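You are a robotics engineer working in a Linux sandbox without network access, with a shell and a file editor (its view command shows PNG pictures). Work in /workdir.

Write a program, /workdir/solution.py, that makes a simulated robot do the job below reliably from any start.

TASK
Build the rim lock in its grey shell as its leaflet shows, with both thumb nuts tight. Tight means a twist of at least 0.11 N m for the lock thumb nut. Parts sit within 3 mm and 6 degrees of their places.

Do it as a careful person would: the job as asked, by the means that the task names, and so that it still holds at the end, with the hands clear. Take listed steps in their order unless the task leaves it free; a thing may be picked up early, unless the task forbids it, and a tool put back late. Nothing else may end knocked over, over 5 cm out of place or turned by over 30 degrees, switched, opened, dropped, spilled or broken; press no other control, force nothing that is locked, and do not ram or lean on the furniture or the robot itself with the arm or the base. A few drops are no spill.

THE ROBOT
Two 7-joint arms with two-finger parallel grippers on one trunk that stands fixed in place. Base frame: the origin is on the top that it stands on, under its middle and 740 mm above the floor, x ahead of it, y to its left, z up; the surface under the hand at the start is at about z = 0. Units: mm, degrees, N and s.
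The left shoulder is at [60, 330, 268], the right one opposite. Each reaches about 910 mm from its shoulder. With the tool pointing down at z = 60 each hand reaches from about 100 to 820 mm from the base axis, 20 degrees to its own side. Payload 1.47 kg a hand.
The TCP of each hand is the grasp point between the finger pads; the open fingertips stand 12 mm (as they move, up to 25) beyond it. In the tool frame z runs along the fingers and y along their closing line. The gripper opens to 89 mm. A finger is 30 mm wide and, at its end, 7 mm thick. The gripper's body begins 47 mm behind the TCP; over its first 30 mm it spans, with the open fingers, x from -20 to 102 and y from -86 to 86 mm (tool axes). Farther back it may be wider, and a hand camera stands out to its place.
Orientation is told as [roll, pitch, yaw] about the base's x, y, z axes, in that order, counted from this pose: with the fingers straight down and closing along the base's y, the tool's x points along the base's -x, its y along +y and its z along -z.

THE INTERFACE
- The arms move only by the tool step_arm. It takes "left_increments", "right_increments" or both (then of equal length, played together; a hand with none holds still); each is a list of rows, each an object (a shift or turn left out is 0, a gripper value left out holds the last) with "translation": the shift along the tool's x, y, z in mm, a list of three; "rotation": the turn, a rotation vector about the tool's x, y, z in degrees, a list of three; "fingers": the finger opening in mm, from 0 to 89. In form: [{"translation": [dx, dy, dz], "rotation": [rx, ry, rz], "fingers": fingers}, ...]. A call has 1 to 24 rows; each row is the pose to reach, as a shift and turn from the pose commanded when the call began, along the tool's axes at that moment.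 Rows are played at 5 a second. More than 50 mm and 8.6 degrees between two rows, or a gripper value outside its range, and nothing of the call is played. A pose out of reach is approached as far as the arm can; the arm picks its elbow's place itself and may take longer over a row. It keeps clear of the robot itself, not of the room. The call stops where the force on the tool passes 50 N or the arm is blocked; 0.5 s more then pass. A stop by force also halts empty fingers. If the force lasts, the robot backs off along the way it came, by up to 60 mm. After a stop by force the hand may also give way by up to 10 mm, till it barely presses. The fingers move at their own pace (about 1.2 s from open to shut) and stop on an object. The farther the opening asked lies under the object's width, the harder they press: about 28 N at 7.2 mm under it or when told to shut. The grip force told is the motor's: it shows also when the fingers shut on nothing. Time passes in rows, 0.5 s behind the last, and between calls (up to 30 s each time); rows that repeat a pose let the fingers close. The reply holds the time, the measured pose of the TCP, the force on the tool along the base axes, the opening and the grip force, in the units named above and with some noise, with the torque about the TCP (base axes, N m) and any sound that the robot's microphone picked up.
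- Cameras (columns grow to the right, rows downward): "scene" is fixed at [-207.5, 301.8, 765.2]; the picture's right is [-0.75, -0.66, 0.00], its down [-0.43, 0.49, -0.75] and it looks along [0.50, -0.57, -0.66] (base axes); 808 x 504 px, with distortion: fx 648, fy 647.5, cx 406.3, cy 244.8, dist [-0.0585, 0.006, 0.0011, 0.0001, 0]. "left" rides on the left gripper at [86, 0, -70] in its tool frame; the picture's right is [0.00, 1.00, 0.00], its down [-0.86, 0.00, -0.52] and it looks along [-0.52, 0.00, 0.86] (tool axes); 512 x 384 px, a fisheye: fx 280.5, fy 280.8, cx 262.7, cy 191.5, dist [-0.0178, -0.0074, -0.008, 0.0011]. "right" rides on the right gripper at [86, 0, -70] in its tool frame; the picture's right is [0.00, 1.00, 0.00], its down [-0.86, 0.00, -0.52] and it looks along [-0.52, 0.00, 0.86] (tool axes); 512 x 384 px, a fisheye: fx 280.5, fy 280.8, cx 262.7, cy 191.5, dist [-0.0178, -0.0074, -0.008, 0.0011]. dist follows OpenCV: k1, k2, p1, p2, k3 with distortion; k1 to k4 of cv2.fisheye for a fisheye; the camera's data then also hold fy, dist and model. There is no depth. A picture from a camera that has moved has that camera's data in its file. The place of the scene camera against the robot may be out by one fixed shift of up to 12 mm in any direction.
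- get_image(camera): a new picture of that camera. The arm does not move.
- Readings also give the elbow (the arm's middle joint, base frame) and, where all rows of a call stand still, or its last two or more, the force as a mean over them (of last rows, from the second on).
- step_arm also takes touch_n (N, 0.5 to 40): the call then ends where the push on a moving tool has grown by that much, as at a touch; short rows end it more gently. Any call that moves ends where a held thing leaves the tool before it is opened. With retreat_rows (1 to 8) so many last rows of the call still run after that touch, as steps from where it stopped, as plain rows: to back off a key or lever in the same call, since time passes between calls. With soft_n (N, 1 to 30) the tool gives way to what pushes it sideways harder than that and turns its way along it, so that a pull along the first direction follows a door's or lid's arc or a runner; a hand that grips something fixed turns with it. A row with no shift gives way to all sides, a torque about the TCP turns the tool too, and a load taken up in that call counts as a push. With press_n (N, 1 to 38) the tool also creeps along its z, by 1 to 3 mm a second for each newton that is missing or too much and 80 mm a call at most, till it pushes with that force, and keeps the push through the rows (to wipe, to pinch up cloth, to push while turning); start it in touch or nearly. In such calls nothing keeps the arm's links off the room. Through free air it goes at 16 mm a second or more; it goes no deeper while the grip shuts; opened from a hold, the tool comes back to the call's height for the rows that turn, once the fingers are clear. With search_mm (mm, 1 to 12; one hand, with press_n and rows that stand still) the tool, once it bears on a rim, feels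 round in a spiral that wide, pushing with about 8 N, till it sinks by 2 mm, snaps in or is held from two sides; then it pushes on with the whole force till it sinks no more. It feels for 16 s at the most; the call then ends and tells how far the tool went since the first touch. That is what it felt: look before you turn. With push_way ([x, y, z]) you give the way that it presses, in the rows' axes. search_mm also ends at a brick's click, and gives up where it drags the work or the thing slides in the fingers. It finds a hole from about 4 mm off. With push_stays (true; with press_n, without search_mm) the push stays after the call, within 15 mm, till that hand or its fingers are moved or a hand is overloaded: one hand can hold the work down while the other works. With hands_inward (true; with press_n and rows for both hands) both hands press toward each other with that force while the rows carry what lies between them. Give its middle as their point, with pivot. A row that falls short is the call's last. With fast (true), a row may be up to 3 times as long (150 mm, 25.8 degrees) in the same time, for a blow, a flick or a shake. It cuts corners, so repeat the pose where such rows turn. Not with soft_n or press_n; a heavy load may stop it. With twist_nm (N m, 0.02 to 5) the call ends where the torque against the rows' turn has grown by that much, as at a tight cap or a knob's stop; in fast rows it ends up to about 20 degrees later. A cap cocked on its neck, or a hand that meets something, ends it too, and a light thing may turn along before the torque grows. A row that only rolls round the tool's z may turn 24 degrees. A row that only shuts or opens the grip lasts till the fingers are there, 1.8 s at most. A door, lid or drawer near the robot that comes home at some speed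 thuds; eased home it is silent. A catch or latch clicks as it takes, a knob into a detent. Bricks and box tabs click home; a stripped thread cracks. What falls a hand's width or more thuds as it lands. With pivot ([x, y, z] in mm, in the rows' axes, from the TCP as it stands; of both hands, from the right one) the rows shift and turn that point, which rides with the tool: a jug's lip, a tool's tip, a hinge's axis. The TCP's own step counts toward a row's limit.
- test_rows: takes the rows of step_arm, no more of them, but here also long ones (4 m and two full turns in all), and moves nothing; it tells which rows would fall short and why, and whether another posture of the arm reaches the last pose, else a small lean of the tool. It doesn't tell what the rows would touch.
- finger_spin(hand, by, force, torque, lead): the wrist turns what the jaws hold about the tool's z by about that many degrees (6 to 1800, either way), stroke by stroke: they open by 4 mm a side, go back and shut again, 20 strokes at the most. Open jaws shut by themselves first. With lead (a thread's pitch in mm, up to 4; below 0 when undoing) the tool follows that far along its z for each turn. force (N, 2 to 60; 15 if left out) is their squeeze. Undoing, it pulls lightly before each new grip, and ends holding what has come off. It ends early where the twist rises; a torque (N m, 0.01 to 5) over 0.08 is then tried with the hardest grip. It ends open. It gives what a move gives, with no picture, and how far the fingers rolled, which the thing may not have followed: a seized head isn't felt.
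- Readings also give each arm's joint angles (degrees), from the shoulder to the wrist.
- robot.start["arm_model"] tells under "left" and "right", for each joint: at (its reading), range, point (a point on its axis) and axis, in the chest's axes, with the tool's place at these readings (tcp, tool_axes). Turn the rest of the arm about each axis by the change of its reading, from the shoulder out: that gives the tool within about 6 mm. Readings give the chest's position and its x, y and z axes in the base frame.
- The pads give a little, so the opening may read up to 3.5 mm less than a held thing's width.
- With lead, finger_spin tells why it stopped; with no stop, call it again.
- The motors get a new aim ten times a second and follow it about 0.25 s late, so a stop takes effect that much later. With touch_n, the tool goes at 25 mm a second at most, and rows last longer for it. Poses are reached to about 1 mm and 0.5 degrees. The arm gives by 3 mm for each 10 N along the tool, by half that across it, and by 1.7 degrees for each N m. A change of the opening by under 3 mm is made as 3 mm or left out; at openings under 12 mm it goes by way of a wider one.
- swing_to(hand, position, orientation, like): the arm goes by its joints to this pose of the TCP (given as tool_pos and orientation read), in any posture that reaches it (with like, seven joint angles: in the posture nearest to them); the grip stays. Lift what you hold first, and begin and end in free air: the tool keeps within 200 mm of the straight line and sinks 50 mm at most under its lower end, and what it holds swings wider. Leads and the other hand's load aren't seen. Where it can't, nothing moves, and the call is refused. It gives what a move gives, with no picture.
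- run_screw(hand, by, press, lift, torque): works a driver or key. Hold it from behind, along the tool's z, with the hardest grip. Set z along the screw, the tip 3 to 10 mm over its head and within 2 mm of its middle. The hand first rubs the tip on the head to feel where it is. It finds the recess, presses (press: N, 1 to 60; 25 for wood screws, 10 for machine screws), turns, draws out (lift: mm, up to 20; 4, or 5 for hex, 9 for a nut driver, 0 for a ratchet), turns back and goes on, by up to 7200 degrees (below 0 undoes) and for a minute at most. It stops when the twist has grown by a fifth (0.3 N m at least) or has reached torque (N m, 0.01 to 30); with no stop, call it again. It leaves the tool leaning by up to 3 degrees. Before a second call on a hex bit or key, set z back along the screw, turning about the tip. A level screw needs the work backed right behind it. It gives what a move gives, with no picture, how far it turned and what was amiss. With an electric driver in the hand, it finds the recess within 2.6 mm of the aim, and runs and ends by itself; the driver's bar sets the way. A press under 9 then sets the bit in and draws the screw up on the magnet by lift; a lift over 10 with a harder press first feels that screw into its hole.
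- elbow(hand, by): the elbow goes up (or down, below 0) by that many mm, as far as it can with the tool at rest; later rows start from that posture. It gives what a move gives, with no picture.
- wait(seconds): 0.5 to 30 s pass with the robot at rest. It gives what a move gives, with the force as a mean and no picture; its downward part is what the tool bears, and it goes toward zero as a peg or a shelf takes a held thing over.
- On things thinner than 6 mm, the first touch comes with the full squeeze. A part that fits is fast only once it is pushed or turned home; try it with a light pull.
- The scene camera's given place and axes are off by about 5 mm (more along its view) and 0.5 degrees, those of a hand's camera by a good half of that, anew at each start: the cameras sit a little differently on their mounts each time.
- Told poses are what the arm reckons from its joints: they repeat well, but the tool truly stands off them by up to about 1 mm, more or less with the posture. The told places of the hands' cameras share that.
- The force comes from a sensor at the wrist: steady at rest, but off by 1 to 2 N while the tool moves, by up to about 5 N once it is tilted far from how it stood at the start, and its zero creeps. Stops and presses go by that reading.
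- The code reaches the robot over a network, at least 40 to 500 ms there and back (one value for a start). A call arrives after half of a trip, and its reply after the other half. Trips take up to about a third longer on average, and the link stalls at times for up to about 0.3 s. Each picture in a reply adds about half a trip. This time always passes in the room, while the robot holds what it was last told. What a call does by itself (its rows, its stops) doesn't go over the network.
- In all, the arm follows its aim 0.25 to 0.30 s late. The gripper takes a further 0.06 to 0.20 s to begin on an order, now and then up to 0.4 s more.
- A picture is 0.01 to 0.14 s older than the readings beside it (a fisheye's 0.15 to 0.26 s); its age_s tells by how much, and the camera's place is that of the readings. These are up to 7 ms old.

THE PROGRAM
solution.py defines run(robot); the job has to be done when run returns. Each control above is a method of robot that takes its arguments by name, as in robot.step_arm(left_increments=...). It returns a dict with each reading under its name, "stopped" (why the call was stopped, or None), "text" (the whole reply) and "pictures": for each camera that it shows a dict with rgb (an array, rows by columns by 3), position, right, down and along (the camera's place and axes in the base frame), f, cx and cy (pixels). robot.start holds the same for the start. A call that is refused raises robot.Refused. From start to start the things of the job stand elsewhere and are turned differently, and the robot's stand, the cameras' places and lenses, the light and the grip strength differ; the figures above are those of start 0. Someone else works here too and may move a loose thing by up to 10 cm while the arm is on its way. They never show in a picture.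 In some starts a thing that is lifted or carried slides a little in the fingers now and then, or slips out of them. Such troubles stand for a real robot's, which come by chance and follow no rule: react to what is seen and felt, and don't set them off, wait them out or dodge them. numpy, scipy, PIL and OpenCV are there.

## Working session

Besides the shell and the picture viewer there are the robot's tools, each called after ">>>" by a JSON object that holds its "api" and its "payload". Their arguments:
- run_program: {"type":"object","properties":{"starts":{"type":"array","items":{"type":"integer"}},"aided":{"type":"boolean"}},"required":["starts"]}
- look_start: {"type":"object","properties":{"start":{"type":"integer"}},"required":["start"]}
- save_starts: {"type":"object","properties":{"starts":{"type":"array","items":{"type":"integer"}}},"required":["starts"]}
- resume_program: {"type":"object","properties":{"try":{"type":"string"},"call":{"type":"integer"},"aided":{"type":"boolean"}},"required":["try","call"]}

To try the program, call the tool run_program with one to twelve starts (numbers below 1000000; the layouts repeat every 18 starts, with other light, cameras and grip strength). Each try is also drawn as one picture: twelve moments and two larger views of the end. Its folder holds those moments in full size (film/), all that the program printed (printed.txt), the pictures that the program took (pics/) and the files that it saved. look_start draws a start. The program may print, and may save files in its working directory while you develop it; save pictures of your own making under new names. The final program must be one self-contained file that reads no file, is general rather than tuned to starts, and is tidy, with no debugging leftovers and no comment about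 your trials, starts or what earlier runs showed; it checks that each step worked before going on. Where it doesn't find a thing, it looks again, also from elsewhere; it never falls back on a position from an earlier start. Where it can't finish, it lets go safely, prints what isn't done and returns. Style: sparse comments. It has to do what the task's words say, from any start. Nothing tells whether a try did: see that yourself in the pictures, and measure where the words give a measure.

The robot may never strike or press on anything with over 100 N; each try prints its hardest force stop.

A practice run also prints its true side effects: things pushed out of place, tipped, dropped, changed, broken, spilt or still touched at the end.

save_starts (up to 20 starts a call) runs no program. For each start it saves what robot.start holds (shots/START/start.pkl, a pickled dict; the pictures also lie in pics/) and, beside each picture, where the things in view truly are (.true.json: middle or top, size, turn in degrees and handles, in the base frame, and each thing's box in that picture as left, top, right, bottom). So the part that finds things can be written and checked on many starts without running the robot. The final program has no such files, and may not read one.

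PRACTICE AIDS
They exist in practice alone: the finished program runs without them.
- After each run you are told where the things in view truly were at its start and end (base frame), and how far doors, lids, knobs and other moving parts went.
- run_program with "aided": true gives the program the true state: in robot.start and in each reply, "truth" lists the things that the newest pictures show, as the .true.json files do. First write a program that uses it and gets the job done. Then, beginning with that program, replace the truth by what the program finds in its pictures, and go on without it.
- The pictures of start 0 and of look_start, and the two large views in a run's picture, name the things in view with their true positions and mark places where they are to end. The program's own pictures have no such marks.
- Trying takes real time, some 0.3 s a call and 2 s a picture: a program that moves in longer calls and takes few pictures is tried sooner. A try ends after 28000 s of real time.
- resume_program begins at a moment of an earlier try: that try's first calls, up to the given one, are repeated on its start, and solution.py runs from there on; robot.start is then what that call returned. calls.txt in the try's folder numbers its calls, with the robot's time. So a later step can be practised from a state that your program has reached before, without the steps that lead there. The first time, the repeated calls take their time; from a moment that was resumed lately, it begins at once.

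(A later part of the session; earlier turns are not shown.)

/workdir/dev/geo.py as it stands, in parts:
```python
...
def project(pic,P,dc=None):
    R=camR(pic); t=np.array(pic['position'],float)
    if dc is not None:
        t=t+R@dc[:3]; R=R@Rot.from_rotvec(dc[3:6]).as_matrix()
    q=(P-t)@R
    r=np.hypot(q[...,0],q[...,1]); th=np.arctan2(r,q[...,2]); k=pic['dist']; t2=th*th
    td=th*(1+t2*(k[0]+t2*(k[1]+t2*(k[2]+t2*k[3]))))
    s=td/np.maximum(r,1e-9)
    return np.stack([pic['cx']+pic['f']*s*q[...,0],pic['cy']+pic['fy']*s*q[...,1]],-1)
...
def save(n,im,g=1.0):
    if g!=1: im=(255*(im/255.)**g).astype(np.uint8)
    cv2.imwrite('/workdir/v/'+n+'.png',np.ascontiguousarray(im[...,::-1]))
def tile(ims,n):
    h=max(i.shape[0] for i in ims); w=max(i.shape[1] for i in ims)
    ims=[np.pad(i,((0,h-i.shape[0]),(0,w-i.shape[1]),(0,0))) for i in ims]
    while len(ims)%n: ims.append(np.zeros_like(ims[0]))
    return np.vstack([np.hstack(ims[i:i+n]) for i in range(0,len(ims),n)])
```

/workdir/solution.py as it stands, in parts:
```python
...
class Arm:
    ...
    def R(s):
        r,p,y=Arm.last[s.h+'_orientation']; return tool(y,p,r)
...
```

View /workdir/v/a.png

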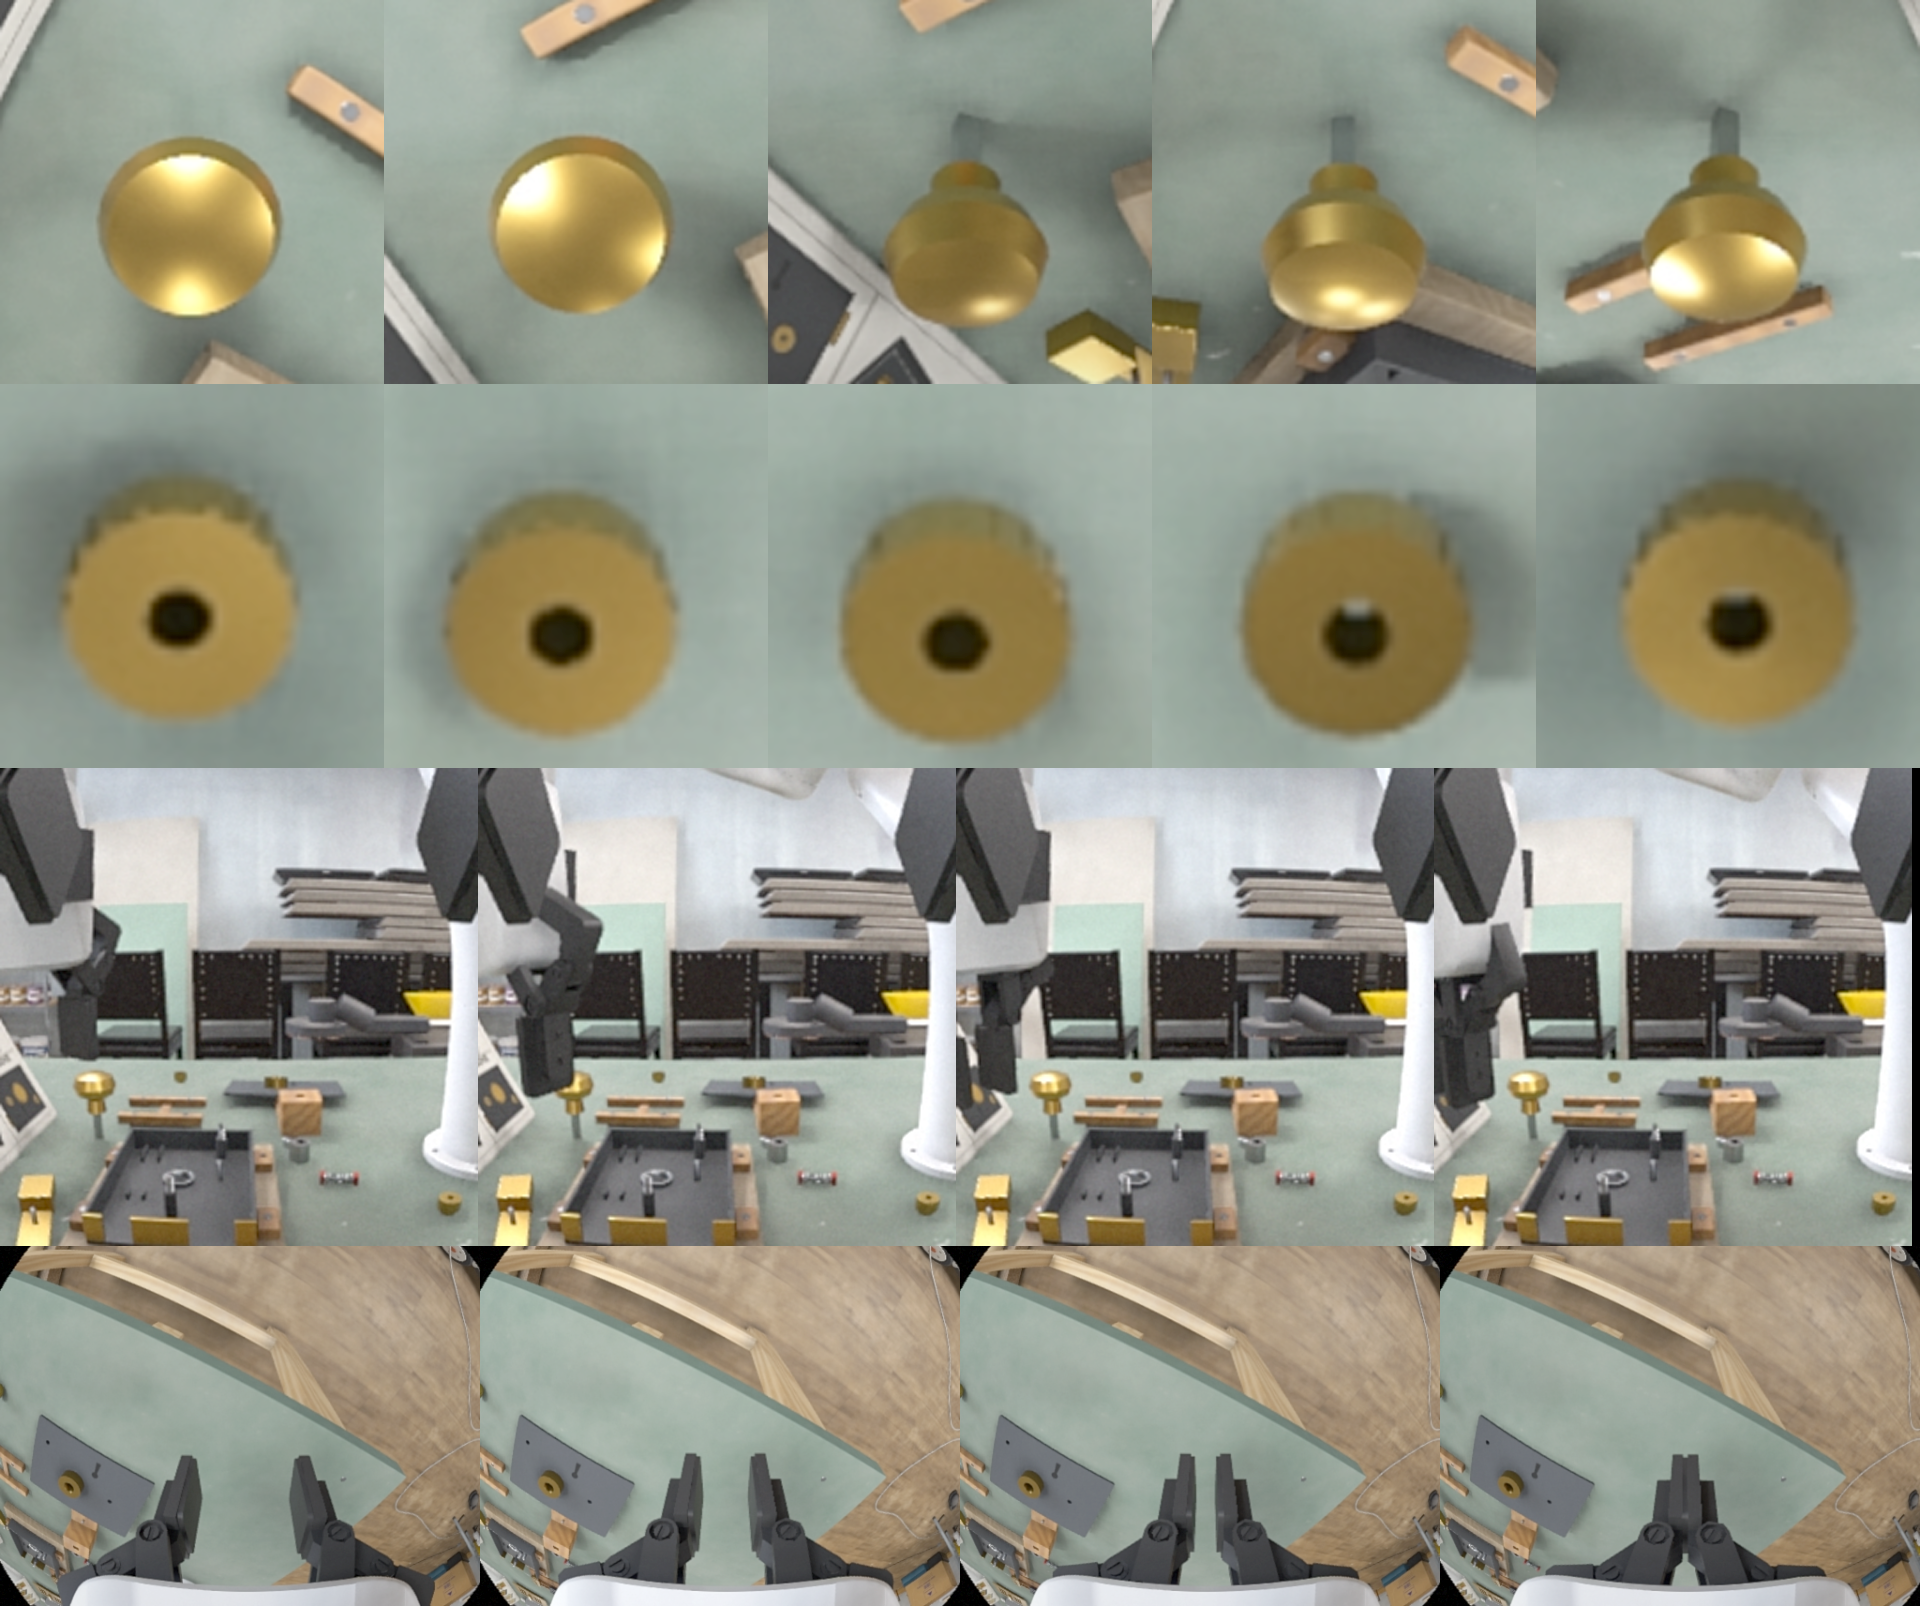

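```bash
cd /workdir; mkdir -p src
cat > src/a_geom.py <<'EOF'
"""Builds the rim lock: finds each part with the hand cameras, fits a shape to it and sets it in by sight and touch."""
import itertools

import cv2
import numpy as np
from scipy import ndimage
from scipy.spatial.transform import Rotation

UP = np.array([0.0, 0.0, 1.0])
DOWN = np.diag([-1.0, 1.0, -1.0])


class Trouble(Exception):
    """A step did not work."""


# ---------------------------------------------------------------- poses

def turn(vector):
    return Rotation.from_rotvec(vector, degrees=True).as_matrix()


def turn_vector(R):
    return Rotation.from_matrix(R[:3, :3]).as_rotvec(degrees=True)


def frame(p=(0, 0, 0), R=None):
    T = np.eye(4)
    T[:3, 3] = p
    if R is not None:
        T[:3, :3] = R
    return T


def flat(x, y, z=0.0, yaw=0.0):
    return frame((x, y, z), turn([0, 0, yaw]))


def twist(v):
    return frame(v[:3], turn(v[3:]))


def untwist(T):
    return np.r_[T[:3, 3], turn_vector(T)]


def inv(T):
    return frame(-T[:3, :3].T @ T[:3, 3], T[:3, :3].T)


def apply(T, P):
    return np.asarray(P, float) @ T[:3, :3].T + T[:3, 3]


def moved(T, shift):
    return frame(T[:3, 3] + shift, T[:3, :3])


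def raised(T, dz):
    return moved(T, UP * dz)


def wrap(a):
    return (a + 180) % 360 - 180


def bearing(v):
    return np.degrees(np.arctan2(v[1], v[0]))


def heading(a):
    return np.array([np.cos(np.radians(a)), np.sin(np.radians(a)), 0.0])


def yaw_of(T):
    return bearing(T[:3, 0])


def tilt_of(T):
    return np.degrees(np.arccos(np.clip(T[2, 2], -1, 1)))


def tool(yaw, pitch=0.0, roll=0.0):
    return Rotation.from_euler("xyz", [roll, pitch, yaw], degrees=True).as_matrix() @ DOWN


def gap(A, B):
    """Distance and angle between two poses."""
    return np.linalg.norm(A[:3, 3] - B[:3, 3]), np.linalg.norm(turn_vector(inv(A) @ B))


def unit(v):
    return v / np.maximum(np.linalg.norm(v, axis=-1, keepdims=True), 1e-9)


EOF
cat > src/b_shape.py <<'EOF'
# ---------------------------------------------------------------- shapes

def rect(x0, x1, y0, y1):
    return [(x0, y0), (x1, y0), (x1, y1), (x0, y1)]


def circle(x, y, r, n=24):
    return [(x + r * np.cos(a), y + r * np.sin(a)) for a in np.arange(n) * 2 * np.pi / n]


def rounded(x0, x1, y0, y1, r):
    corners = [(x0 + r, y0 + r), (x1 - r, y0 + r), (x1 - r, y1 - r), (x0 + r, y1 - r)]
    return [(x + r * np.cos(a), y + r * np.sin(a)) for k, (x, y) in enumerate(corners)
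            for a in np.radians(180 + 90 * k + np.linspace(0, 90, 5))]


class Shape:
    """A rigid thing made of convex solids, with sample points along the edges that a camera can see."""

    def __init__(self, step=2.0):
        self.step = step
        self.solids, self.corners, self.tubes = [], [], []
        self.points, self.tangents = np.zeros((0, 3)), np.zeros((0, 3))

    def count(self, length):
        return max(1, int(round(length / self.step)))

    def line(self, a, b):
        a, b = np.array(a, float), np.array(b, float)
        n = self.count(np.linalg.norm(b - a))
        self.points = np.vstack([self.points, a + np.outer((np.arange(n) + 0.5) / n, b - a)])
        self.tangents = np.vstack([self.tangents, np.tile(unit(b - a), (n, 1))])
        return self

    def outline(self, poly, z):
        for a, b in zip(poly, poly[1:] + poly[:1]):
            self.line((*a, z), (*b, z))
        return self

    def ring(self, x, y, r, z):
        n = max(12, self.count(2 * np.pi * r))
        return self.outline(circle(x, y, r / np.cos(np.pi / n), n), z)

    def solid(self, poly, z0, z1):
        p = np.array(poly, float)
        side = unit(np.roll(p, -1, 0) - p)
        normals = np.vstack([np.c_[side[:, 1], -side[:, 0], np.zeros(len(p))], UP, -UP])
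        self.solids.append((normals, np.r_[np.sum(normals[:-2, :2] * p, 1), z1, -z0]))
        self.corners.append(np.vstack([np.c_[p, np.full(len(p), z)] for z in (z0, z1)]))
        return self

    def prism(self, poly, z0, z1, foot=True):
        self.solid(poly, z0, z1).outline(poly, z1)
        if foot:
            self.outline(poly, z0)
        if len(poly) < 7 and z1 - z0 > 5:
            for p in poly:
                self.line((*p, z0), (*p, z1))
        return self

    def box(self, x0, x1, y0, y1, z0, z1, foot=True):
        return self.prism(rect(x0, x1, y0, y1), z0, z1, foot)

    def tube(self, x, y, r, z0, z1, r1=None, ends=(True, True)):
        r1 = r if r1 is None else r1
        self.tubes.append((x, y, r, z0, r1, z1, self.count(z1 - z0)))
        for k in range(1 if r1 == r else 3):
            a, b = (0, 1) if r1 == r else (k / 3, (k + 1) / 3)
            self.solid(circle(x, y, min(r + (r1 - r) * a, r + (r1 - r) * b), 12), z0 + (z1 - z0) * a, z0 + (z1 - z0) * b)
        for show, radius, z in zip(ends, (r, r1), (z0, z1)):
            if show:
                self.ring(x, y, radius, z)
        return self

    def edges(self, eye):
        """Edge points and their tangents, with the outlines of round pieces as seen from eye."""
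        points, tangents = [self.points], [self.tangents]
        for x, y, r0, z0, r1, z1, n in self.tubes:
            d = np.hypot(eye[0] - x, eye[1] - y)
            c = (r0 + (r1 - r0) * (eye[2] - z0) / (z1 - z0)) / max(d, 1e-6)
            if abs(c) < 0.97:
                for side in (1, -1):
                    u = heading(bearing(eye - (x, y, 0)) + side * np.degrees(np.arccos(c)))
                    a, b = (x, y, z0) + u * r0, (x, y, z1) + u * r1
                    points.append(a + np.outer((np.arange(n) + 0.5) / n, b - a))
                    tangents.append(np.tile(unit(b - a), (n, 1)))
        return np.vstack(points), np.vstack(tangents)

    def hides(self, P, eye, margin=-0.12):
        """Which of the points P are behind or inside this shape, seen from eye (all in its own frame)."""
        hidden = np.zeros(len(P), bool)
        for normals, offsets in self.solids:
            room = offsets + margin - P @ normals.T
            rate = (eye - P) @ normals.T
            rate[np.abs(rate) < 1e-9] = 1e-9
            t = room / rate
            hidden |= np.where(rate < 0, t, 0).max(1).clip(0) < np.where(rate > 0, t, 1).min(1).clip(None, 1)
        return hidden

    def depth(self, P):
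        """Roughly the distance of the points from the shape; below 0 inside."""
        return np.min([(P @ normals.T - offsets).max(1) for normals, offsets in self.solids], 0)


EOF
cat > src/c_view.py <<'EOF'
# ---------------------------------------------------------------- pictures

def reach_of_tips(width):
    """How far the fingertips stand beyond the TCP at this opening."""
    return np.sqrt(55.0 ** 2 - (width / 2 - 9.0) ** 2) - 30.0


def fingers_shape(width):
    tip, shape = reach_of_tips(width), Shape()
    for side in (1, -1):
        for inner, outer, x, z0, z1 in ((0, 7, 15, tip - 42, tip), (3, 22, 16, tip - 75, tip - 34)):
            y0, y1 = sorted((side * (width / 2 + inner), side * (width / 2 + outer)))
            shape.solid(rect(-x, x, y0, y1), z0, z1)
    return shape


class View:
    """A picture with its camera. mount is the camera's error on its bracket, shared by all its pictures."""

    def __init__(self, picture, mount, hand=None, width=None):
        self.rgb = picture["rgb"]
        self.image = cv2.GaussianBlur(self.rgb.astype(np.float32), (0, 0), 0.6)
        axes = np.stack([picture["right"], picture["down"], picture["along"]], 1)
        self.told = frame(picture["position"], Rotation.from_matrix(axes).as_matrix())
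        self.focal = np.array([picture["f"], picture.get("fy", picture["f"])])
        self.centre = np.array([picture["cx"], picture["cy"]])
        self.dist = np.array(picture.get("dist", np.zeros(5)), float)
        self.fisheye = picture.get("model") == "fisheye"
        self.mount, self.hand, self.width = mount, hand, width
        self.slack = np.zeros(6)
        self.clear = self.clear_pixels()

    @property
    def pose(self):
        return self.told @ twist(self.mount + self.slack)

    @property
    def eye(self):
        return self.pose[:3, 3]

    def pixels(self, P, pose=None):
        q = apply(inv(self.pose if pose is None else pose), P)
        k, r = self.dist, np.maximum(np.hypot(q[..., 0], q[..., 1]), 1e-9)
        if self.fisheye:
            a = np.minimum(np.arctan2(r, q[..., 2]), 1.3)
            a2 = a * a
            scale = a * (1 + a2 * (k[0] + a2 * (k[1] + a2 * (k[2] + a2 * k[3])))) / r
        else:
            a = np.minimum(r / np.maximum(q[..., 2], 1e-3), 1.5)
            scale = a * (1 + a * a * (k[0] + a * a * k[1])) / r
        return self.centre + self.focal * q[..., :2] * scale[..., None]

    def clear_pixels(self):
        """The pixels that show neither the lens's rim nor the hand itself."""
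        h, w = self.rgb.shape[:2]
        clear = np.zeros((h, w), np.uint8)
        clear[3:-3, 3:-3] = 1
        if self.hand is not None:
            v, u = np.mgrid[:h, :w]
            clear[np.hypot(u - self.centre[0], v - self.centre[1]) > self.focal[0] * 0.94] = 0
            tip, half = reach_of_tips(self.width), self.width / 2
            blocks = fingers_shape(self.width).corners + [np.array(
                [(x, y, z) for x in (-20, 38) for y in (-60, 60) for z in (-52, -62)])]
            blocks += [np.array([(x, s * y, z) for x in (-18, 18) for y, z in
                                 ((half + 4, tip - 42), (half + 28, tip - 46), (half + 45, tip - 66), (60, -75), (10, -60))])
                       for s in (1, -1)]
            own = np.zeros((h, w), np.uint8)
            for block in blocks:
                cv2.fillConvexPoly(own, cv2.convexHull(self.pixels(apply(self.hand, block)).round().astype(np.int32)), 1)
            clear[cv2.dilate(own, np.ones((7, 7), np.uint8)) > 0] = 0
        return clear

    def shows(self, uv):
        h, w = self.clear.shape
        return self.clear[uv[..., 1].round().astype(int).clip(0, h - 1), uv[..., 0].round().astype(int).clip(0, w - 1)] > 0

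    def sample(self, uv, image=None):
        grid = uv.reshape(len(uv), -1, 2).astype(np.float32)
        image = self.image if image is None else image
        out = cv2.remap(image, grid[..., 0], grid[..., 1], cv2.INTER_LINEAR, borderMode=cv2.BORDER_REPLICATE)
        return out.reshape(uv.shape[:-1] + image.shape[2:])

    def visible(self, P, things):
        """Which world points are in the picture and behind none of the things, given as (shape, pose)."""
        seen = self.shows(self.pixels(P))
        for shape, T in things:
            back = inv(T)
            seen[seen] = ~shape.hides(apply(back, P[seen]), apply(back, self.eye))
        return seen

    def edges(self, shape, T, others=()):
        """The shape's visible edge points: their indices, world places, pixels and normals in the picture."""
        P, tangents = shape.edges(apply(inv(T), self.eye))
        P, tangents = apply(T, P), tangents @ T[:3, :3].T
        index = np.flatnonzero(self.visible(P, [(shape, T), *others]))
        P = P[index]
        uv = self.pixels(P)
        along = self.pixels(P + tangents[index] * 0.2) - uv
        return index, P, uv, unit(along) @ np.array([[0.0, 1.0], [-1.0, 0.0]])

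    def slopes(self, uv, normals, reach):
        """The strength of the picture's edges across the given normals, in half-pixel steps out to reach."""
        steps = np.arange(-reach - 1, reach + 1.01, 0.5)
        side = normals[:, ::-1] * (1, -1)
        grid = uv[:, None, None] + normals[:, None, None] * steps[:, None, None] + side[:, None, None] * np.array([[-1.3], [0], [1.3]])
        profile = self.sample(grid).mean(2)
        step = np.linalg.norm(profile[:, 2:] - profile[:, :-2], axis=2)
        return steps[1:-1], step / np.sqrt(profile[:, 1:-1].mean(2) / 100 + 0.15)

    def nearest_edges(self, uv, normals, reach):
        """Offset (pixels) and strength of the likeliest edge near each point."""
        steps, s = self.slopes(uv, normals, reach)
        a, b, c = s[:, :-2], s[:, 1:-1], s[:, 2:]
        merit = np.where((b >= a) & (b >= c), np.sqrt(b), 0) * np.exp(-0.5 * (steps[1:-1] / (0.7 * reach)) ** 2)
        rows, k = np.arange(len(uv)), merit.argmax(1)
        a, b, c = a[rows, k], b[rows, k], c[rows, k]
        offset = steps[1:-1][k] + 0.25 * ((a - c) / np.minimum(a - 2 * b + c, -1e-6)).clip(-1, 1)
        return offset, np.where(merit[rows, k] > 0, b, 0)

    def pull(self, P, uv, normals):
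        """How each point's pixel moves along its normal as the point moves in the world."""
        return np.stack([np.sum((self.pixels(P + 0.1 * e) - uv) * normals, 1) / 0.1 for e in np.eye(3)], 1)


# ---------------------------------------------------------------- fitting shapes to pictures

EDGE = 9.0


def motion_rows(P, pull, T):
    """Pixel motion for a small shift (mm) and turn (degrees) about the frame T, in its axes."""
    return np.hstack([pull @ T[:3, :3], np.radians(np.cross(P - T[:3, 3], pull) @ T[:3, :3])])


def robust_step(J, offsets, weights, state, sigma, scale):
    """The step that best explains the offsets, where state + step is held towards 0 with spread sigma."""
    free = sigma > 0
    J, step = J[:, free], np.zeros(len(sigma))
    for k in range(6):
        r = offsets - J @ step[free]
        w = weights / (1 + (r / (scale * (2 if k < 2 else 1))) ** 2) ** 2
        H = (J.T * w) @ J + np.diag(sigma[free] ** -2.0)
        step[free] = np.linalg.solve(H, (J.T * w) @ offsets - state[free] * sigma[free] ** -2.0)
    return step


def edge_weight(strength):
    return strength ** 4 / (strength ** 4 + EDGE ** 4)


def fit(shape, T, views, sigma, others=(), reaches=(5, 3, 2, 1.5, 1.5), prior=None):
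    """Moves the shape from T till its edges lie on those in the views. sigma: its freedom about prior, in its own axes."""
    sigma, prior = np.array(sigma, float), T if prior is None else prior
    for reach in reaches:
        rows, offsets, weights = [], [], []
        for view in views:
            _, P, uv, normals = view.edges(shape, T, others)
            if len(P):
                offset, strength = view.nearest_edges(uv, normals, reach)
                rows.append(motion_rows(P, view.pull(P, uv, normals), T))
                offsets.append(offset)
                weights.append(edge_weight(strength))
        if not rows:
            break
        T = T @ twist(robust_step(np.vstack(rows), np.concatenate(offsets), np.concatenate(weights),
                                  untwist(inv(prior) @ T), sigma, reach / 2))
    return T


def agreement(shape, T, views, others=()):
    """The share of the shape's visible edges that the pictures bear out, and how many edge points that rests on."""
    marks = [np.zeros(0)]
    for view in views:
        _, P, uv, normals = view.edges(shape, T, others)
        if len(P):
            offset, strength = view.nearest_edges(uv, normals, 2)
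            marks.append(edge_weight(strength) * np.exp(-0.5 * (offset / 0.8) ** 2))
    marks = np.concatenate(marks)
    return marks.sum() / (len(marks) + 5), len(marks)


def calibrate(shape, T, views, others=(), reaches=(8, 6, 4, 3, 2, 1.5, 1.5)):
    """Fits a level shape and the camera's mount together, from views of one camera."""
    mount, n = views[0].mount, len(views)
    sigma = np.r_[30, 30, 3, 0, 0, 10, [4] * 3, [0.5] * 3, ([0.25] * 3 + [0.04] * 3) * n]
    for reach in reaches:
        rows, offsets, weights = [], [], []
        for i, view in enumerate(views):
            _, P, uv, normals = view.edges(shape, T, others)
            if not len(P):
                continue
            offset, strength = view.nearest_edges(uv, normals, reach)
            pull, J = view.pull(P, uv, normals), np.zeros((len(P), len(sigma)))
            J[:, :6] = motion_rows(P, pull, T)
            J[:, 6:12] = J[:, 12 + 6 * i:18 + 6 * i] = -motion_rows(P, pull, view.pose)
            rows.append(J)
            offsets.append(offset)
            weights.append(edge_weight(strength))
        state = np.r_[np.zeros(6), mount, np.concatenate([view.slack for view in views])]
        step = robust_step(np.vstack(rows), np.concatenate(offsets), np.concatenate(weights), state, sigma, reach / 2)
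        T = T @ twist(step[:6])
        mount += step[6:12]
        for i, view in enumerate(views):
            view.slack += step[12 + 6 * i:18 + 6 * i]
    return T


EOF
cat > dev/lib.py <<'EOF'
import glob,pickle,json,sys,time
for _f in sorted(glob.glob('/workdir/src/*.py')): exec(compile(open(_f).read(),_f,'exec'))
from geo import save,tile,grid
np.set_printoptions(precision=2,suppress=True,linewidth=160)
def load(run,mounts=None):
    L=pickle.load(open(glob.glob(f'/workdir/runs/{run}*/log.pkl')[0],'rb'))
    mounts=mounts or {'left':np.zeros(6),'right':np.zeros(6)}
    for l in L: l['view']=View(l['pic'],mounts[l['hand']],frame(l['p'],l['R']),l['w'])
    return L,mounts
def draw(view,things,z=3,crop=True,g=0.7,size=None,others=()):
    pts=[]
    for i,(s,T) in enumerate(things):
        _,P,uv,n=view.edges(s,T,[t for j,t in enumerate(things) if j!=i]+list(others)); pts.append(uv)
    allp=np.vstack(pts); h,w=view.rgb.shape[:2]
    x0,y0,x1,y1=0,0,w,h
    if crop and len(allp):
        x0,y0=np.maximum(allp.min(0)-12,0).astype(int); x1,y1=np.minimum(allp.max(0)+12,(w,h)).astype(int)
    if size: z=size/max(x1-x0,y1-y0)
    im=cv2.resize((255*(view.rgb[y0:y1,x0:x1]/255.)**g).astype(np.uint8),None,fx=z,fy=z,interpolation=cv2.INTER_CUBIC)
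    cols=[(255,0,255),(0,255,255),(255,0,0),(0,255,0),(0,0,255),(255,255,0)]
    for i,uv in enumerate(pts):
        for u,v in (uv-(x0,y0)+0.5)*z-0.5: cv2.circle(im,(int(round(u)),int(round(v))),1,cols[i%6],-1)
    return im
def fitdims(make,prm,free,sets,reaches=(4,3,2,2,1.5,1.5),psig=(5,5,0.0,0,0,5)):
    """sets: list of [T, views]; per-view slack is free"""
    prm=dict(prm); counts=[]; orig=Shape.count
    def rec(self,l): counts.append(orig(self,l)); return counts[-1]
    Shape.count=rec; make(**prm)
    def build(p):
        it=iter(counts); Shape.count=lambda self,l: next(it); s=make(**p); return s
    views=[v for _,vs in sets for v in vs]; nf=len(free); p0=dict(prm)
    sigma=np.r_[[3.]*nf,list(psig)*len(sets),([0.25]*3+[0.04]*3)*len(views)]
    for reach in reaches:
        s=build(prm); ds=[build({**prm,k:prm[k]+0.01}) for k in free]; rows=[];offs=[];ws=[]; i=0
        for j,(T,vs) in enumerate(sets):
            for v in vs:
                idx,P,uv,n=v.edges(s,T)
                if len(P):
                    off,st=v.nearest_edges(uv,n,reach); pull=v.pull(P,uv,n); J=np.zeros((len(P),len(sigma))); eye=apply(inv(T),v.eye)
                    for k,d in enumerate(ds):
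                        e=d.edges(eye)[0]
                        if len(e)==len(s.edges(eye)[0]): J[:,k]=np.sum((apply(T,e[idx])-P)/0.01*pull,1)
                    J[:,nf+6*j:nf+6*j+6]=motion_rows(P,pull,T); o=nf+6*len(sets)+6*i; J[:,o:o+6]=-motion_rows(P,pull,v.pose)
                    rows.append(J);offs.append(off);ws.append(edge_weight(st))
                i+=1
        state=np.r_[[prm[k]-p0[k] for k in free],np.zeros(6*len(sets)),np.concatenate([v.slack for v in views])]
        st=robust_step(np.vstack(rows),np.concatenate(offs),np.concatenate(ws),state,sigma,reach/2)
        for k,key in enumerate(free): prm[key]+=st[k]
        for j in range(len(sets)): sets[j][0]=sets[j][0]@twist(st[nf+6*j:nf+6*j+6])
        for i,v in enumerate(views): o=nf+6*len(sets)+6*i; v.slack+=st[o:o+6]
    Shape.count=orig
    print({k:round(float(prm[k]),2) for k in free})
    return prm
EOF
cat > dev/f1.py <<'EOF'
from lib import *
def shell(xf=-80,xi=-77.5,xb=77.5,w=56,t=2.5,h=22,fl=-3,rx=11,ry=4,ro=13,ri=10.2,rh=6,px=15,py=-28,pr=2.5,ph=20,s1x=-41,s1y=3,s2x=57,s2y=-28,sr=4,sh=22,tr=3,th=32,a=-43,b=-13,c=24,d=44,bx0=-100,bx1=100,by0=-75,by1=75,bz=-3,g0=-24,g1=-14,gy=34,gw=5.3,gt=2.4,gh=6,c0=45,cw=6.3):
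    s=Shape(3)
    s.solid(rect(xf,xb,-w,w),bz,0)
    for y0,y1 in ((-w,-w+t),(w-t,w)):
        s.solid(rect(xi,xb,y0,y1),bz,h)
    s.solid(rect(xb-t,xb,-w,w),bz,h)
    for k in (0,t):
        s.line((xi,-w+k,h),(xb-k,-w+k,h)).line((xb-k,-w+k,h),(xb-k,w-k,h)).line((xi,w-k,h),(xb-k,w-k,h))
    s.line((xb,-w,bz),(xb,w,bz)).line((xf,-w,bz),(xf,w,bz))
    for y in (-w,w): s.line((xb,y,bz),(xb,y,h)).line((-28,y,bz),(28,y,bz))
    for y0,y1 in ((-w,a),(b,c),(d,w)): s.box(xf,xi,y0,y1,0,h,False)
    s.ring(rx,ry,ro,rh).ring(rx,ry,ri,rh)
    s.tube(px,py,pr,0,ph,ends=(False,True))
    for x,y in ((s1x,s1y),(s2x,s2y)): s.tube(x,y,sr,0,sh,ends=(True,False)).tube(x,y,tr,sh,th,ends=(False,False))
    s.prism(rect(bx0,bx1,by0,by1),-19,bz)
    for k in (1,-1):
        s.box(g0,g1,*sorted((gy+k*gw,gy+k*(gw+gt))),0,gh,False)
        s.box(c0,xb-t,*sorted((gy+k*cw,gy+k*(cw+gt))),0,gh,False)
    return s
if __name__=='__main__':
    import inspect
    prm={k:v.default for k,v in inspect.signature(shell).parameters.items()}
    sets=[]; M={}
    for run in ('004','007'):
        L,m=load(run); V=[l['view'] for l in L if l['tag']=='shell']; M[run]=m
        t=time.time(); T=calibrate(shell(),flat(350,-250,19,-90),V); print(time.time()-t,T[:3,3],yaw_of(T),m['right'],agreement(shell(),T,V))
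        sets.append([T,V])
    for it in range(3):
        prm=fitdims(shell,prm,[k for k in prm if k not in('fl','sh','th','xb','bz')],sets,psig=(5,5,3,0,0,5))
        for s in sets:
            s[0]=calibrate(shell(**prm),s[0],s[1],reaches=(2,1.5,1.5)); print(s[0][:3,3],yaw_of(s[0]),s[1][0].mount,agreement(shell(**prm),*s))
    print(np.array([v.slack for v in sets[0][1]]))
    pickle.dump(M,open('mounts.pkl','wb'))
    save('a',tile([draw(v,[(shell(**prm),T)],size=950) for v,T in ((sets[0][1][3],sets[0][0]),(sets[0][1][9],sets[0][0]))],2))
EOF
cd dev; python3 f1.py
```

```text
0.9336299896240234 [ 349.97 -249.22   21.52] -89.82517081730808 [-1.2   1.43 -0.28 -0.59 -0.28 -0.25] (np.float64(0.6199338811042401), 9946)
0.30457258224487305 [ 349.64 -249.73   12.15] -89.87872973729975 [ 0.83 -3.9  -1.66 -0.48 -0.06 -0.02] (np.float64(0.6863869213152968), 3968)
{'xf': -79.78, 'xi': -76.72, 'w': 56.4, 't': 2.89, 'h': 21.95, 'rx': 11.0, 'ry': 4.03, 'ro': 12.78, 'ri': 10.14, 'rh': 6.88, 'px': 15.02, 'py': -28.27, 'pr': 2.11, 'ph': 20.02, 's1x': -41.49, 's1y': 3.1, 's2x': 57.64, 's2y': -28.12, 'sr': 4.38, 'tr': 2.79, 'a': -43.2, 'b': -13.21, 'c': 23.46, 'd': 43.18, 'bx0': -101.77, 'bx1': 99.66, 'by0': -75.43, 'by1': 75.5, 'g0': -23.02, 'g1': -13.49, 'gy': 33.37, 'gw': 4.59, 'gt': 2.82, 'gh': 7.73, 'c0': 43.7, 'cw': 5.77}
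[ 350.04 -249.91   19.61] -90.05356212997044 [-1.01  1.4   0.93 -0.43 -0.38 -0.04] (np.float64(0.7812081322802353), 10107)
[ 349.63 -250.25   10.79] -89.90895825928307 [ 1.01 -3.95 -1.28 -0.39 -0.13 -0.05] (np.float64(0.8039824898926905), 4024)
{'xf': -79.56, 'xi': -76.49, 'w': 56.32, 't': 2.89, 'h': 22.06, 'rx': 11.08, 'ry': 4.02, 'ro': 12.75, 'ri': 10.12, 'rh': 7.04, 'px': 15.08, 'py': -28.22, 'pr': 2.1, 'ph': 20.2, 's1x': -41.33, 's1y': 3.09, 's2x': 57.62, 's2y': -28.08, 'sr': 4.36, 'tr': 2.79, 'a': -43.14, 'b': -13.21, 'c': 23.41, 'd': 43.11, 'bx0': -101.62, 'bx1': 99.72, 'by0': -75.39, 'by1': 75.48, 'g0': -22.85, 'g1': -13.41, 'gy': 33.32, 'gw': 4.59, 'gt': 2.82, 'gh': 7.87, 'c0': 43.79, 'cw': 5.76}
[ 350.03 -249.81   19.42] -90.04498759826971 [-1.02  1.42  1.19 -0.4  -0.38 -0.05] (np.float64(0.7812191731010156), 10108)
[ 349.63 -250.15   10.72] -89.90758987459905 [ 0.99 -3.8  -1.1  -0.35 -0.12 -0.05] (np.float64(0.8052234704441537), 4024)
{'xf': -79.36, 'xi': -76.3, 'w': 56.25, 't': 2.89, 'h': 22.05, 'rx': 11.17, 'ry': 4.01, 'ro': 12.74, 'ri': 10.11, 'rh': 7.06, 'px': 15.16, 'py': -28.19, 'pr': 2.1, 'ph': 20.23, 's1x': -41.18, 's1y': 3.08, 's2x': 57.65, 's2y': -28.04, 'sr': 4.36, 'tr': 2.78, 'a': -43.09, 'b': -13.19, 'c': 23.37, 'd': 43.06, 'bx0': -101.41, 'bx1': 99.71, 'by0': -75.31, 'by1': 75.4, 'g0': -22.72, 'g1': -13.3, 'gy': 33.28, 'gw': 4.58, 'gt': 2.81, 'gh': 7.88, 'c0': 43.85, 'cw': 5.76}
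[ 350.01 -249.72   19.29] -90.04251459584006 [-1.01  1.36  1.48 -0.4  -0.38 -0.05] (np.float64(0.781180777864855), 10108)
[ 349.64 -250.05   10.89] -89.9075061884151 [ 0.99 -3.71 -1.02 -0.34 -0.12 -0.05] (np.float64(0.8054910219842524), 4024)
[[ 0.12  0.02 -0.13  0.02  0.01  0.01]
 [ 0.06 -0.05  0.25 -0.01 -0.01  0.04]
 [ 0.03  0.07 -0.46  0.    0.   -0.  ]
 [ 0.2  -0.1   0.07 -0.   -0.02  0.01]
 [-0.23  0.06 -0.14  0.   -0.01 -0.03]
 [-0.18 -0.23  0.06  0.    0.    0.01]
 [ 0.08  0.22 -0.07 -0.01  0.02 -0.01]
 [-0.08 -0.04  0.23  0.01  0.01 -0.01]
 [ 0.12  0.26 -0.15 -0.01  0.02 -0.02]
 [-0.09 -0.32  0.18 -0.01 -0.01 -0.01]
 [-0.3   0.03 -0.47  0.02 -0.03 -0.  ]
 [ 0.22  0.02  0.29  0.    0.01  0.02]
 [ 0.13  0.07 -0.06 -0.01  0.02 -0.02]
 [-0.07  0.01  0.41 -0.01 -0.02  0.  ]]
```

View /workdir/v/a.png

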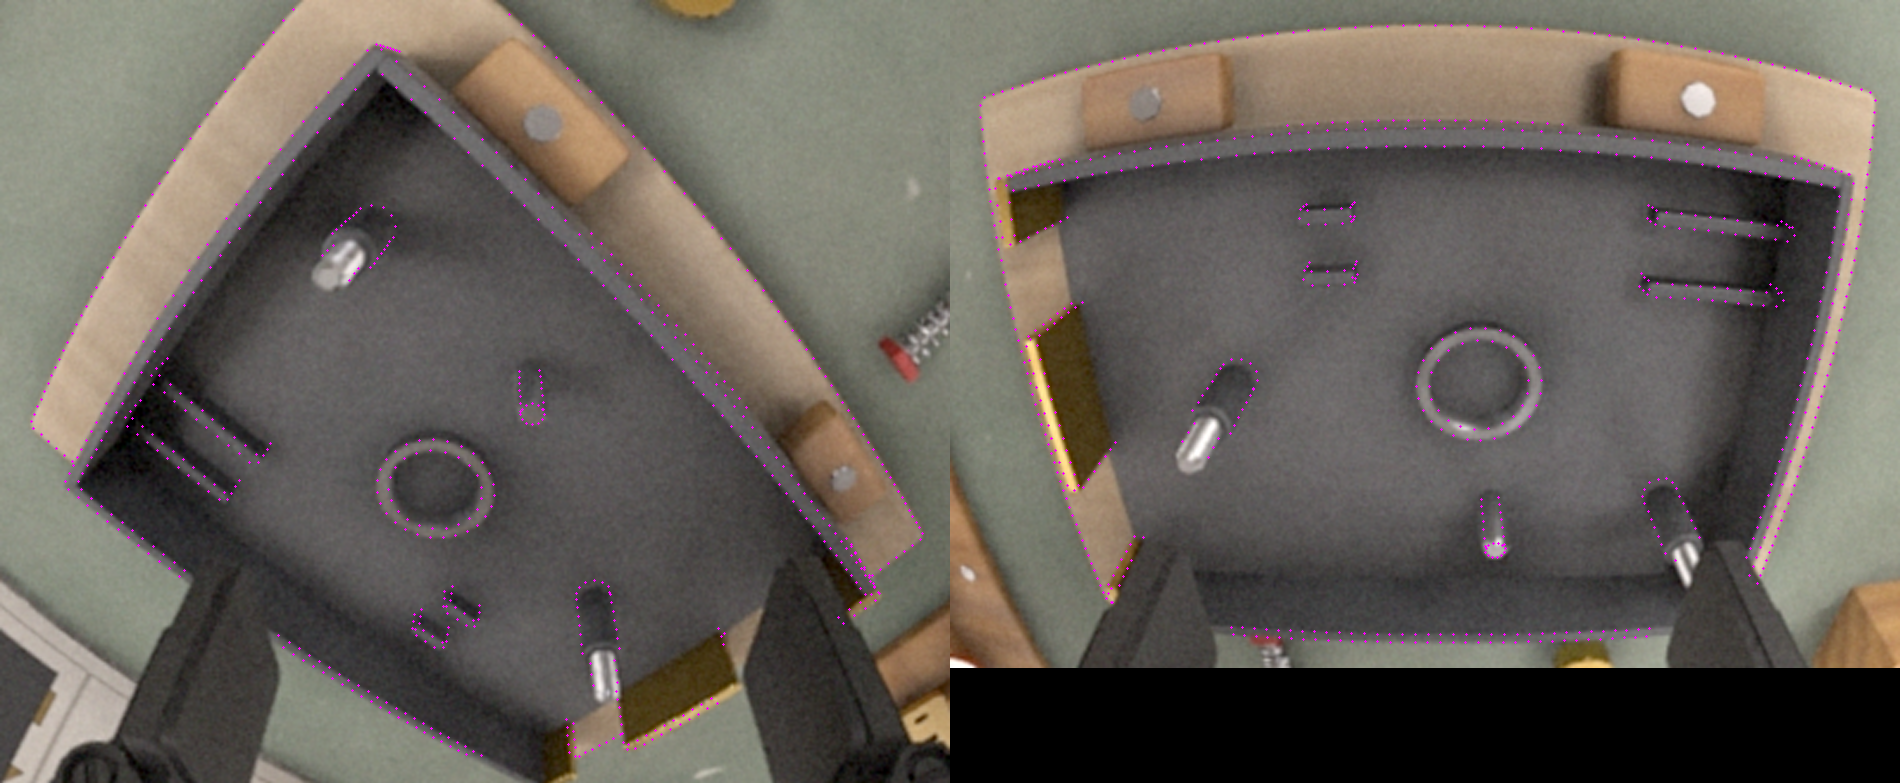

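```bash
cd /workdir/dev; cat > f2.py <<'EOF'
from lib import *
from f1 import shell
prm=dict(xf=-78,xi=-75,xb=78,w=56,t=3,h=22,rx=12,ry=4,ro=12.7,ri=10,rh=7,px=16,py=-28,pr=2.3,s1x=-40,s2x=58,sr=4.4,tr=2.9,c=23.2,d=42.8,g0=-22,g1=-12,gy=33,gw=4.6,gt=2.8,gh=8,c0=45,cw=5.7)
out=[]
for run,z in (('004',19),('007',11)):
    L,m=load(run); V=[l['view'] for l in L if l['tag']=='shell']
    T=calibrate(shell(**prm),flat(350,-249,z,-90),V); print(T[:3,3],yaw_of(T),m['right'],agreement(shell(**prm),T,V))
    if run=='007':
        out=[draw(V[0],[(shell(**prm),T)],size=900)]
        out.append(cv2.resize([l for l in L if l['tag']=='grip'][0]['pic']['rgb'][::-1,::-1][200:330,100:300],None,fx=4.5,fy=4.5,interpolation=cv2.INTER_CUBIC))
save('a',tile(out,2))
EOF
python3 f2.py
```

```text
[ 349.91 -248.62   22.23] -89.72219588222168 [-1.11  2.4  -0.53 -0.38 -0.25 -0.33] (np.float64(0.7177621262800805), 10085)
[ 349.66 -249.16   11.85] -89.89944947596095 [ 0.98 -3.29 -0.81 -0.31 -0.12 -0.05] (np.float64(0.798327966655465), 4014)
```

View /workdir/v/a.png

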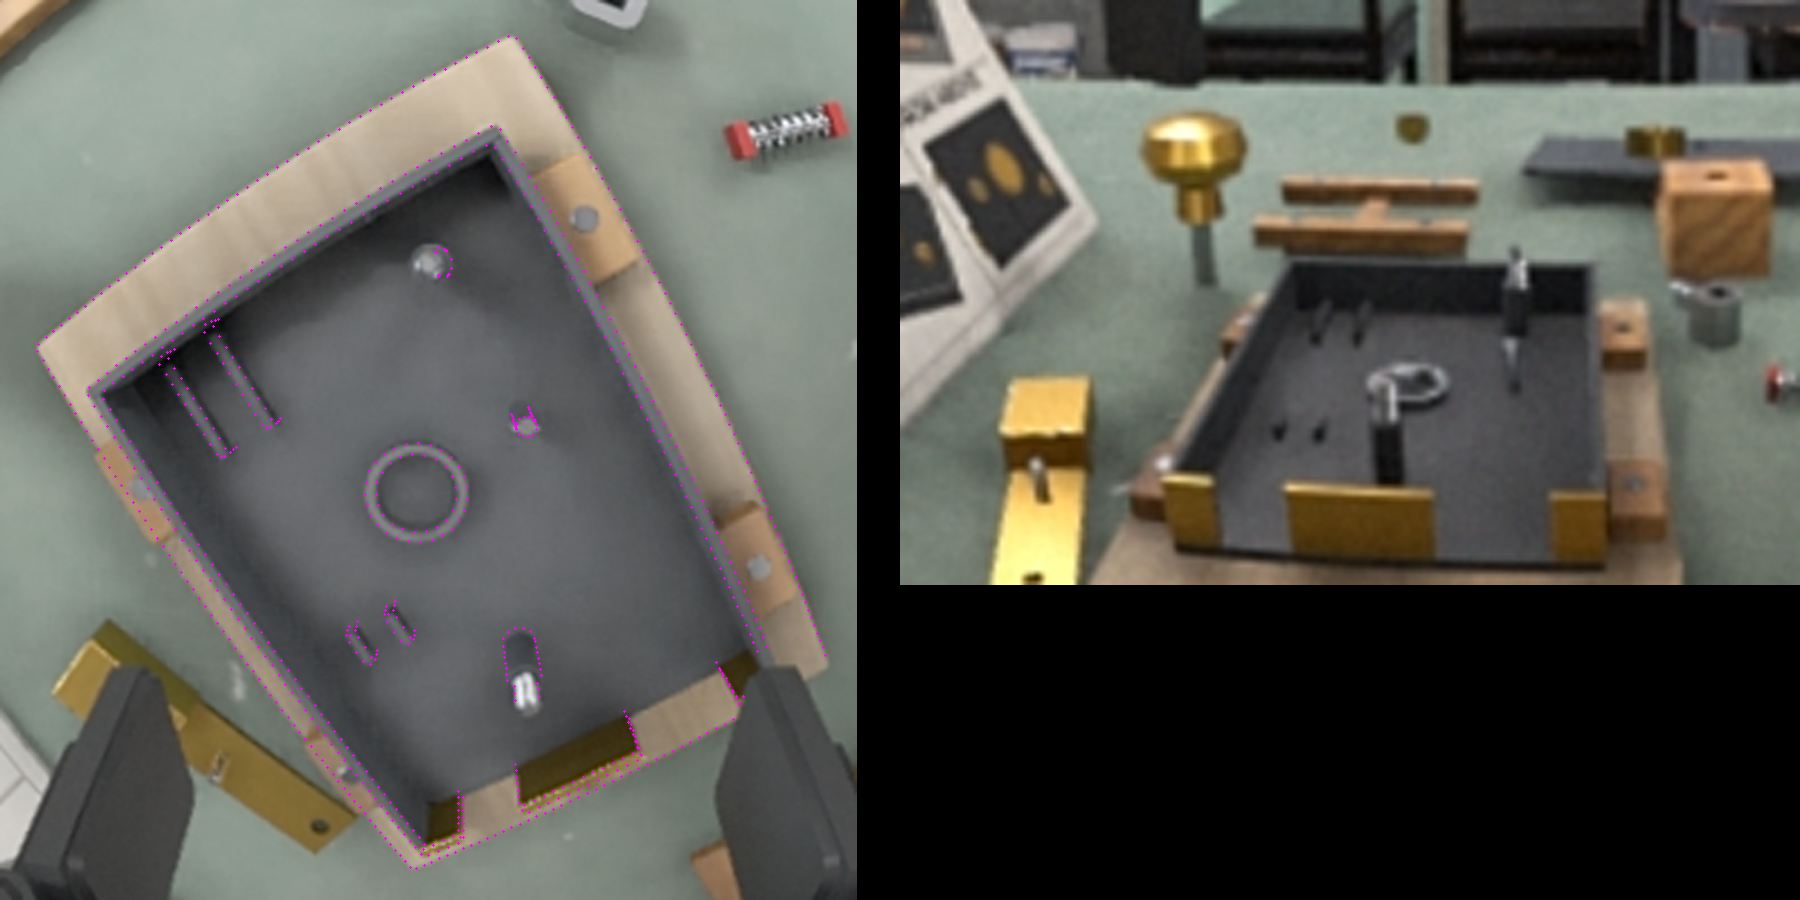

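```bash
cd /workdir/dev; cat > f3.py <<'EOF'
from lib import *
from f1 import shell
prm=dict(xf=-78,xi=-75,xb=78,w=56,t=3,h=22,rx=12,ry=4,ro=12.7,ri=10,rh=7,px=16,py=-28,pr=2.3,s1x=-40,s2x=58,sr=4.4,tr=2.9,c=23.2,d=42.8,g0=-22,g1=-12,gy=33,gw=4.6,gt=2.8,gh=8,c0=45,cw=5.7)
L,m=load('007'); V=[l['view'] for l in L if l['tag']=='shell']
T=calibrate(shell(**prm),flat(350,-249,11,-90),V)
nut=Shape(1).tube(0,0,9.4,0,14).ring(0,0,2.6,14)
N=[l['view'] for l in L if l['tag']=='nut']
for z in (0,-4,-8):
    Tn=fit(nut,flat(397,-615,z),N,[5,5,8,0,0,0],reaches=(8,6,4,3,2,1.5)); print(Tn[:3,3],agreement(nut,Tn,N))
L0,_=load('004')
out=[]
for l in (L0[2],[l for l in L if l['tag']=='nut'][1],[l for l in L if l['tag']=='mask'][7]):
    v=l['view']; im=(255*(v.rgb/255.)**0.5).astype(np.uint8)
    e=cv2.morphologyEx(v.clear,cv2.MORPH_GRADIENT,np.ones((2,2),np.uint8))>0; im[e]=(255,0,255)
    out.append(cv2.resize(im[200:384,20:500],None,fx=3.2,fy=3.2,interpolation=cv2.INTER_CUBIC))
save('a',tile(out,1))
EOF
python3 f3.py
```

```text
[ 396.46 -613.85   -4.07] (np.float64(0.6348531822603425), 669)
[ 396.46 -613.85   -4.07] (np.float64(0.6339282358911913), 669)
[ 396.46 -613.85   -4.06] (np.float64(0.6347845778353658), 669)
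```

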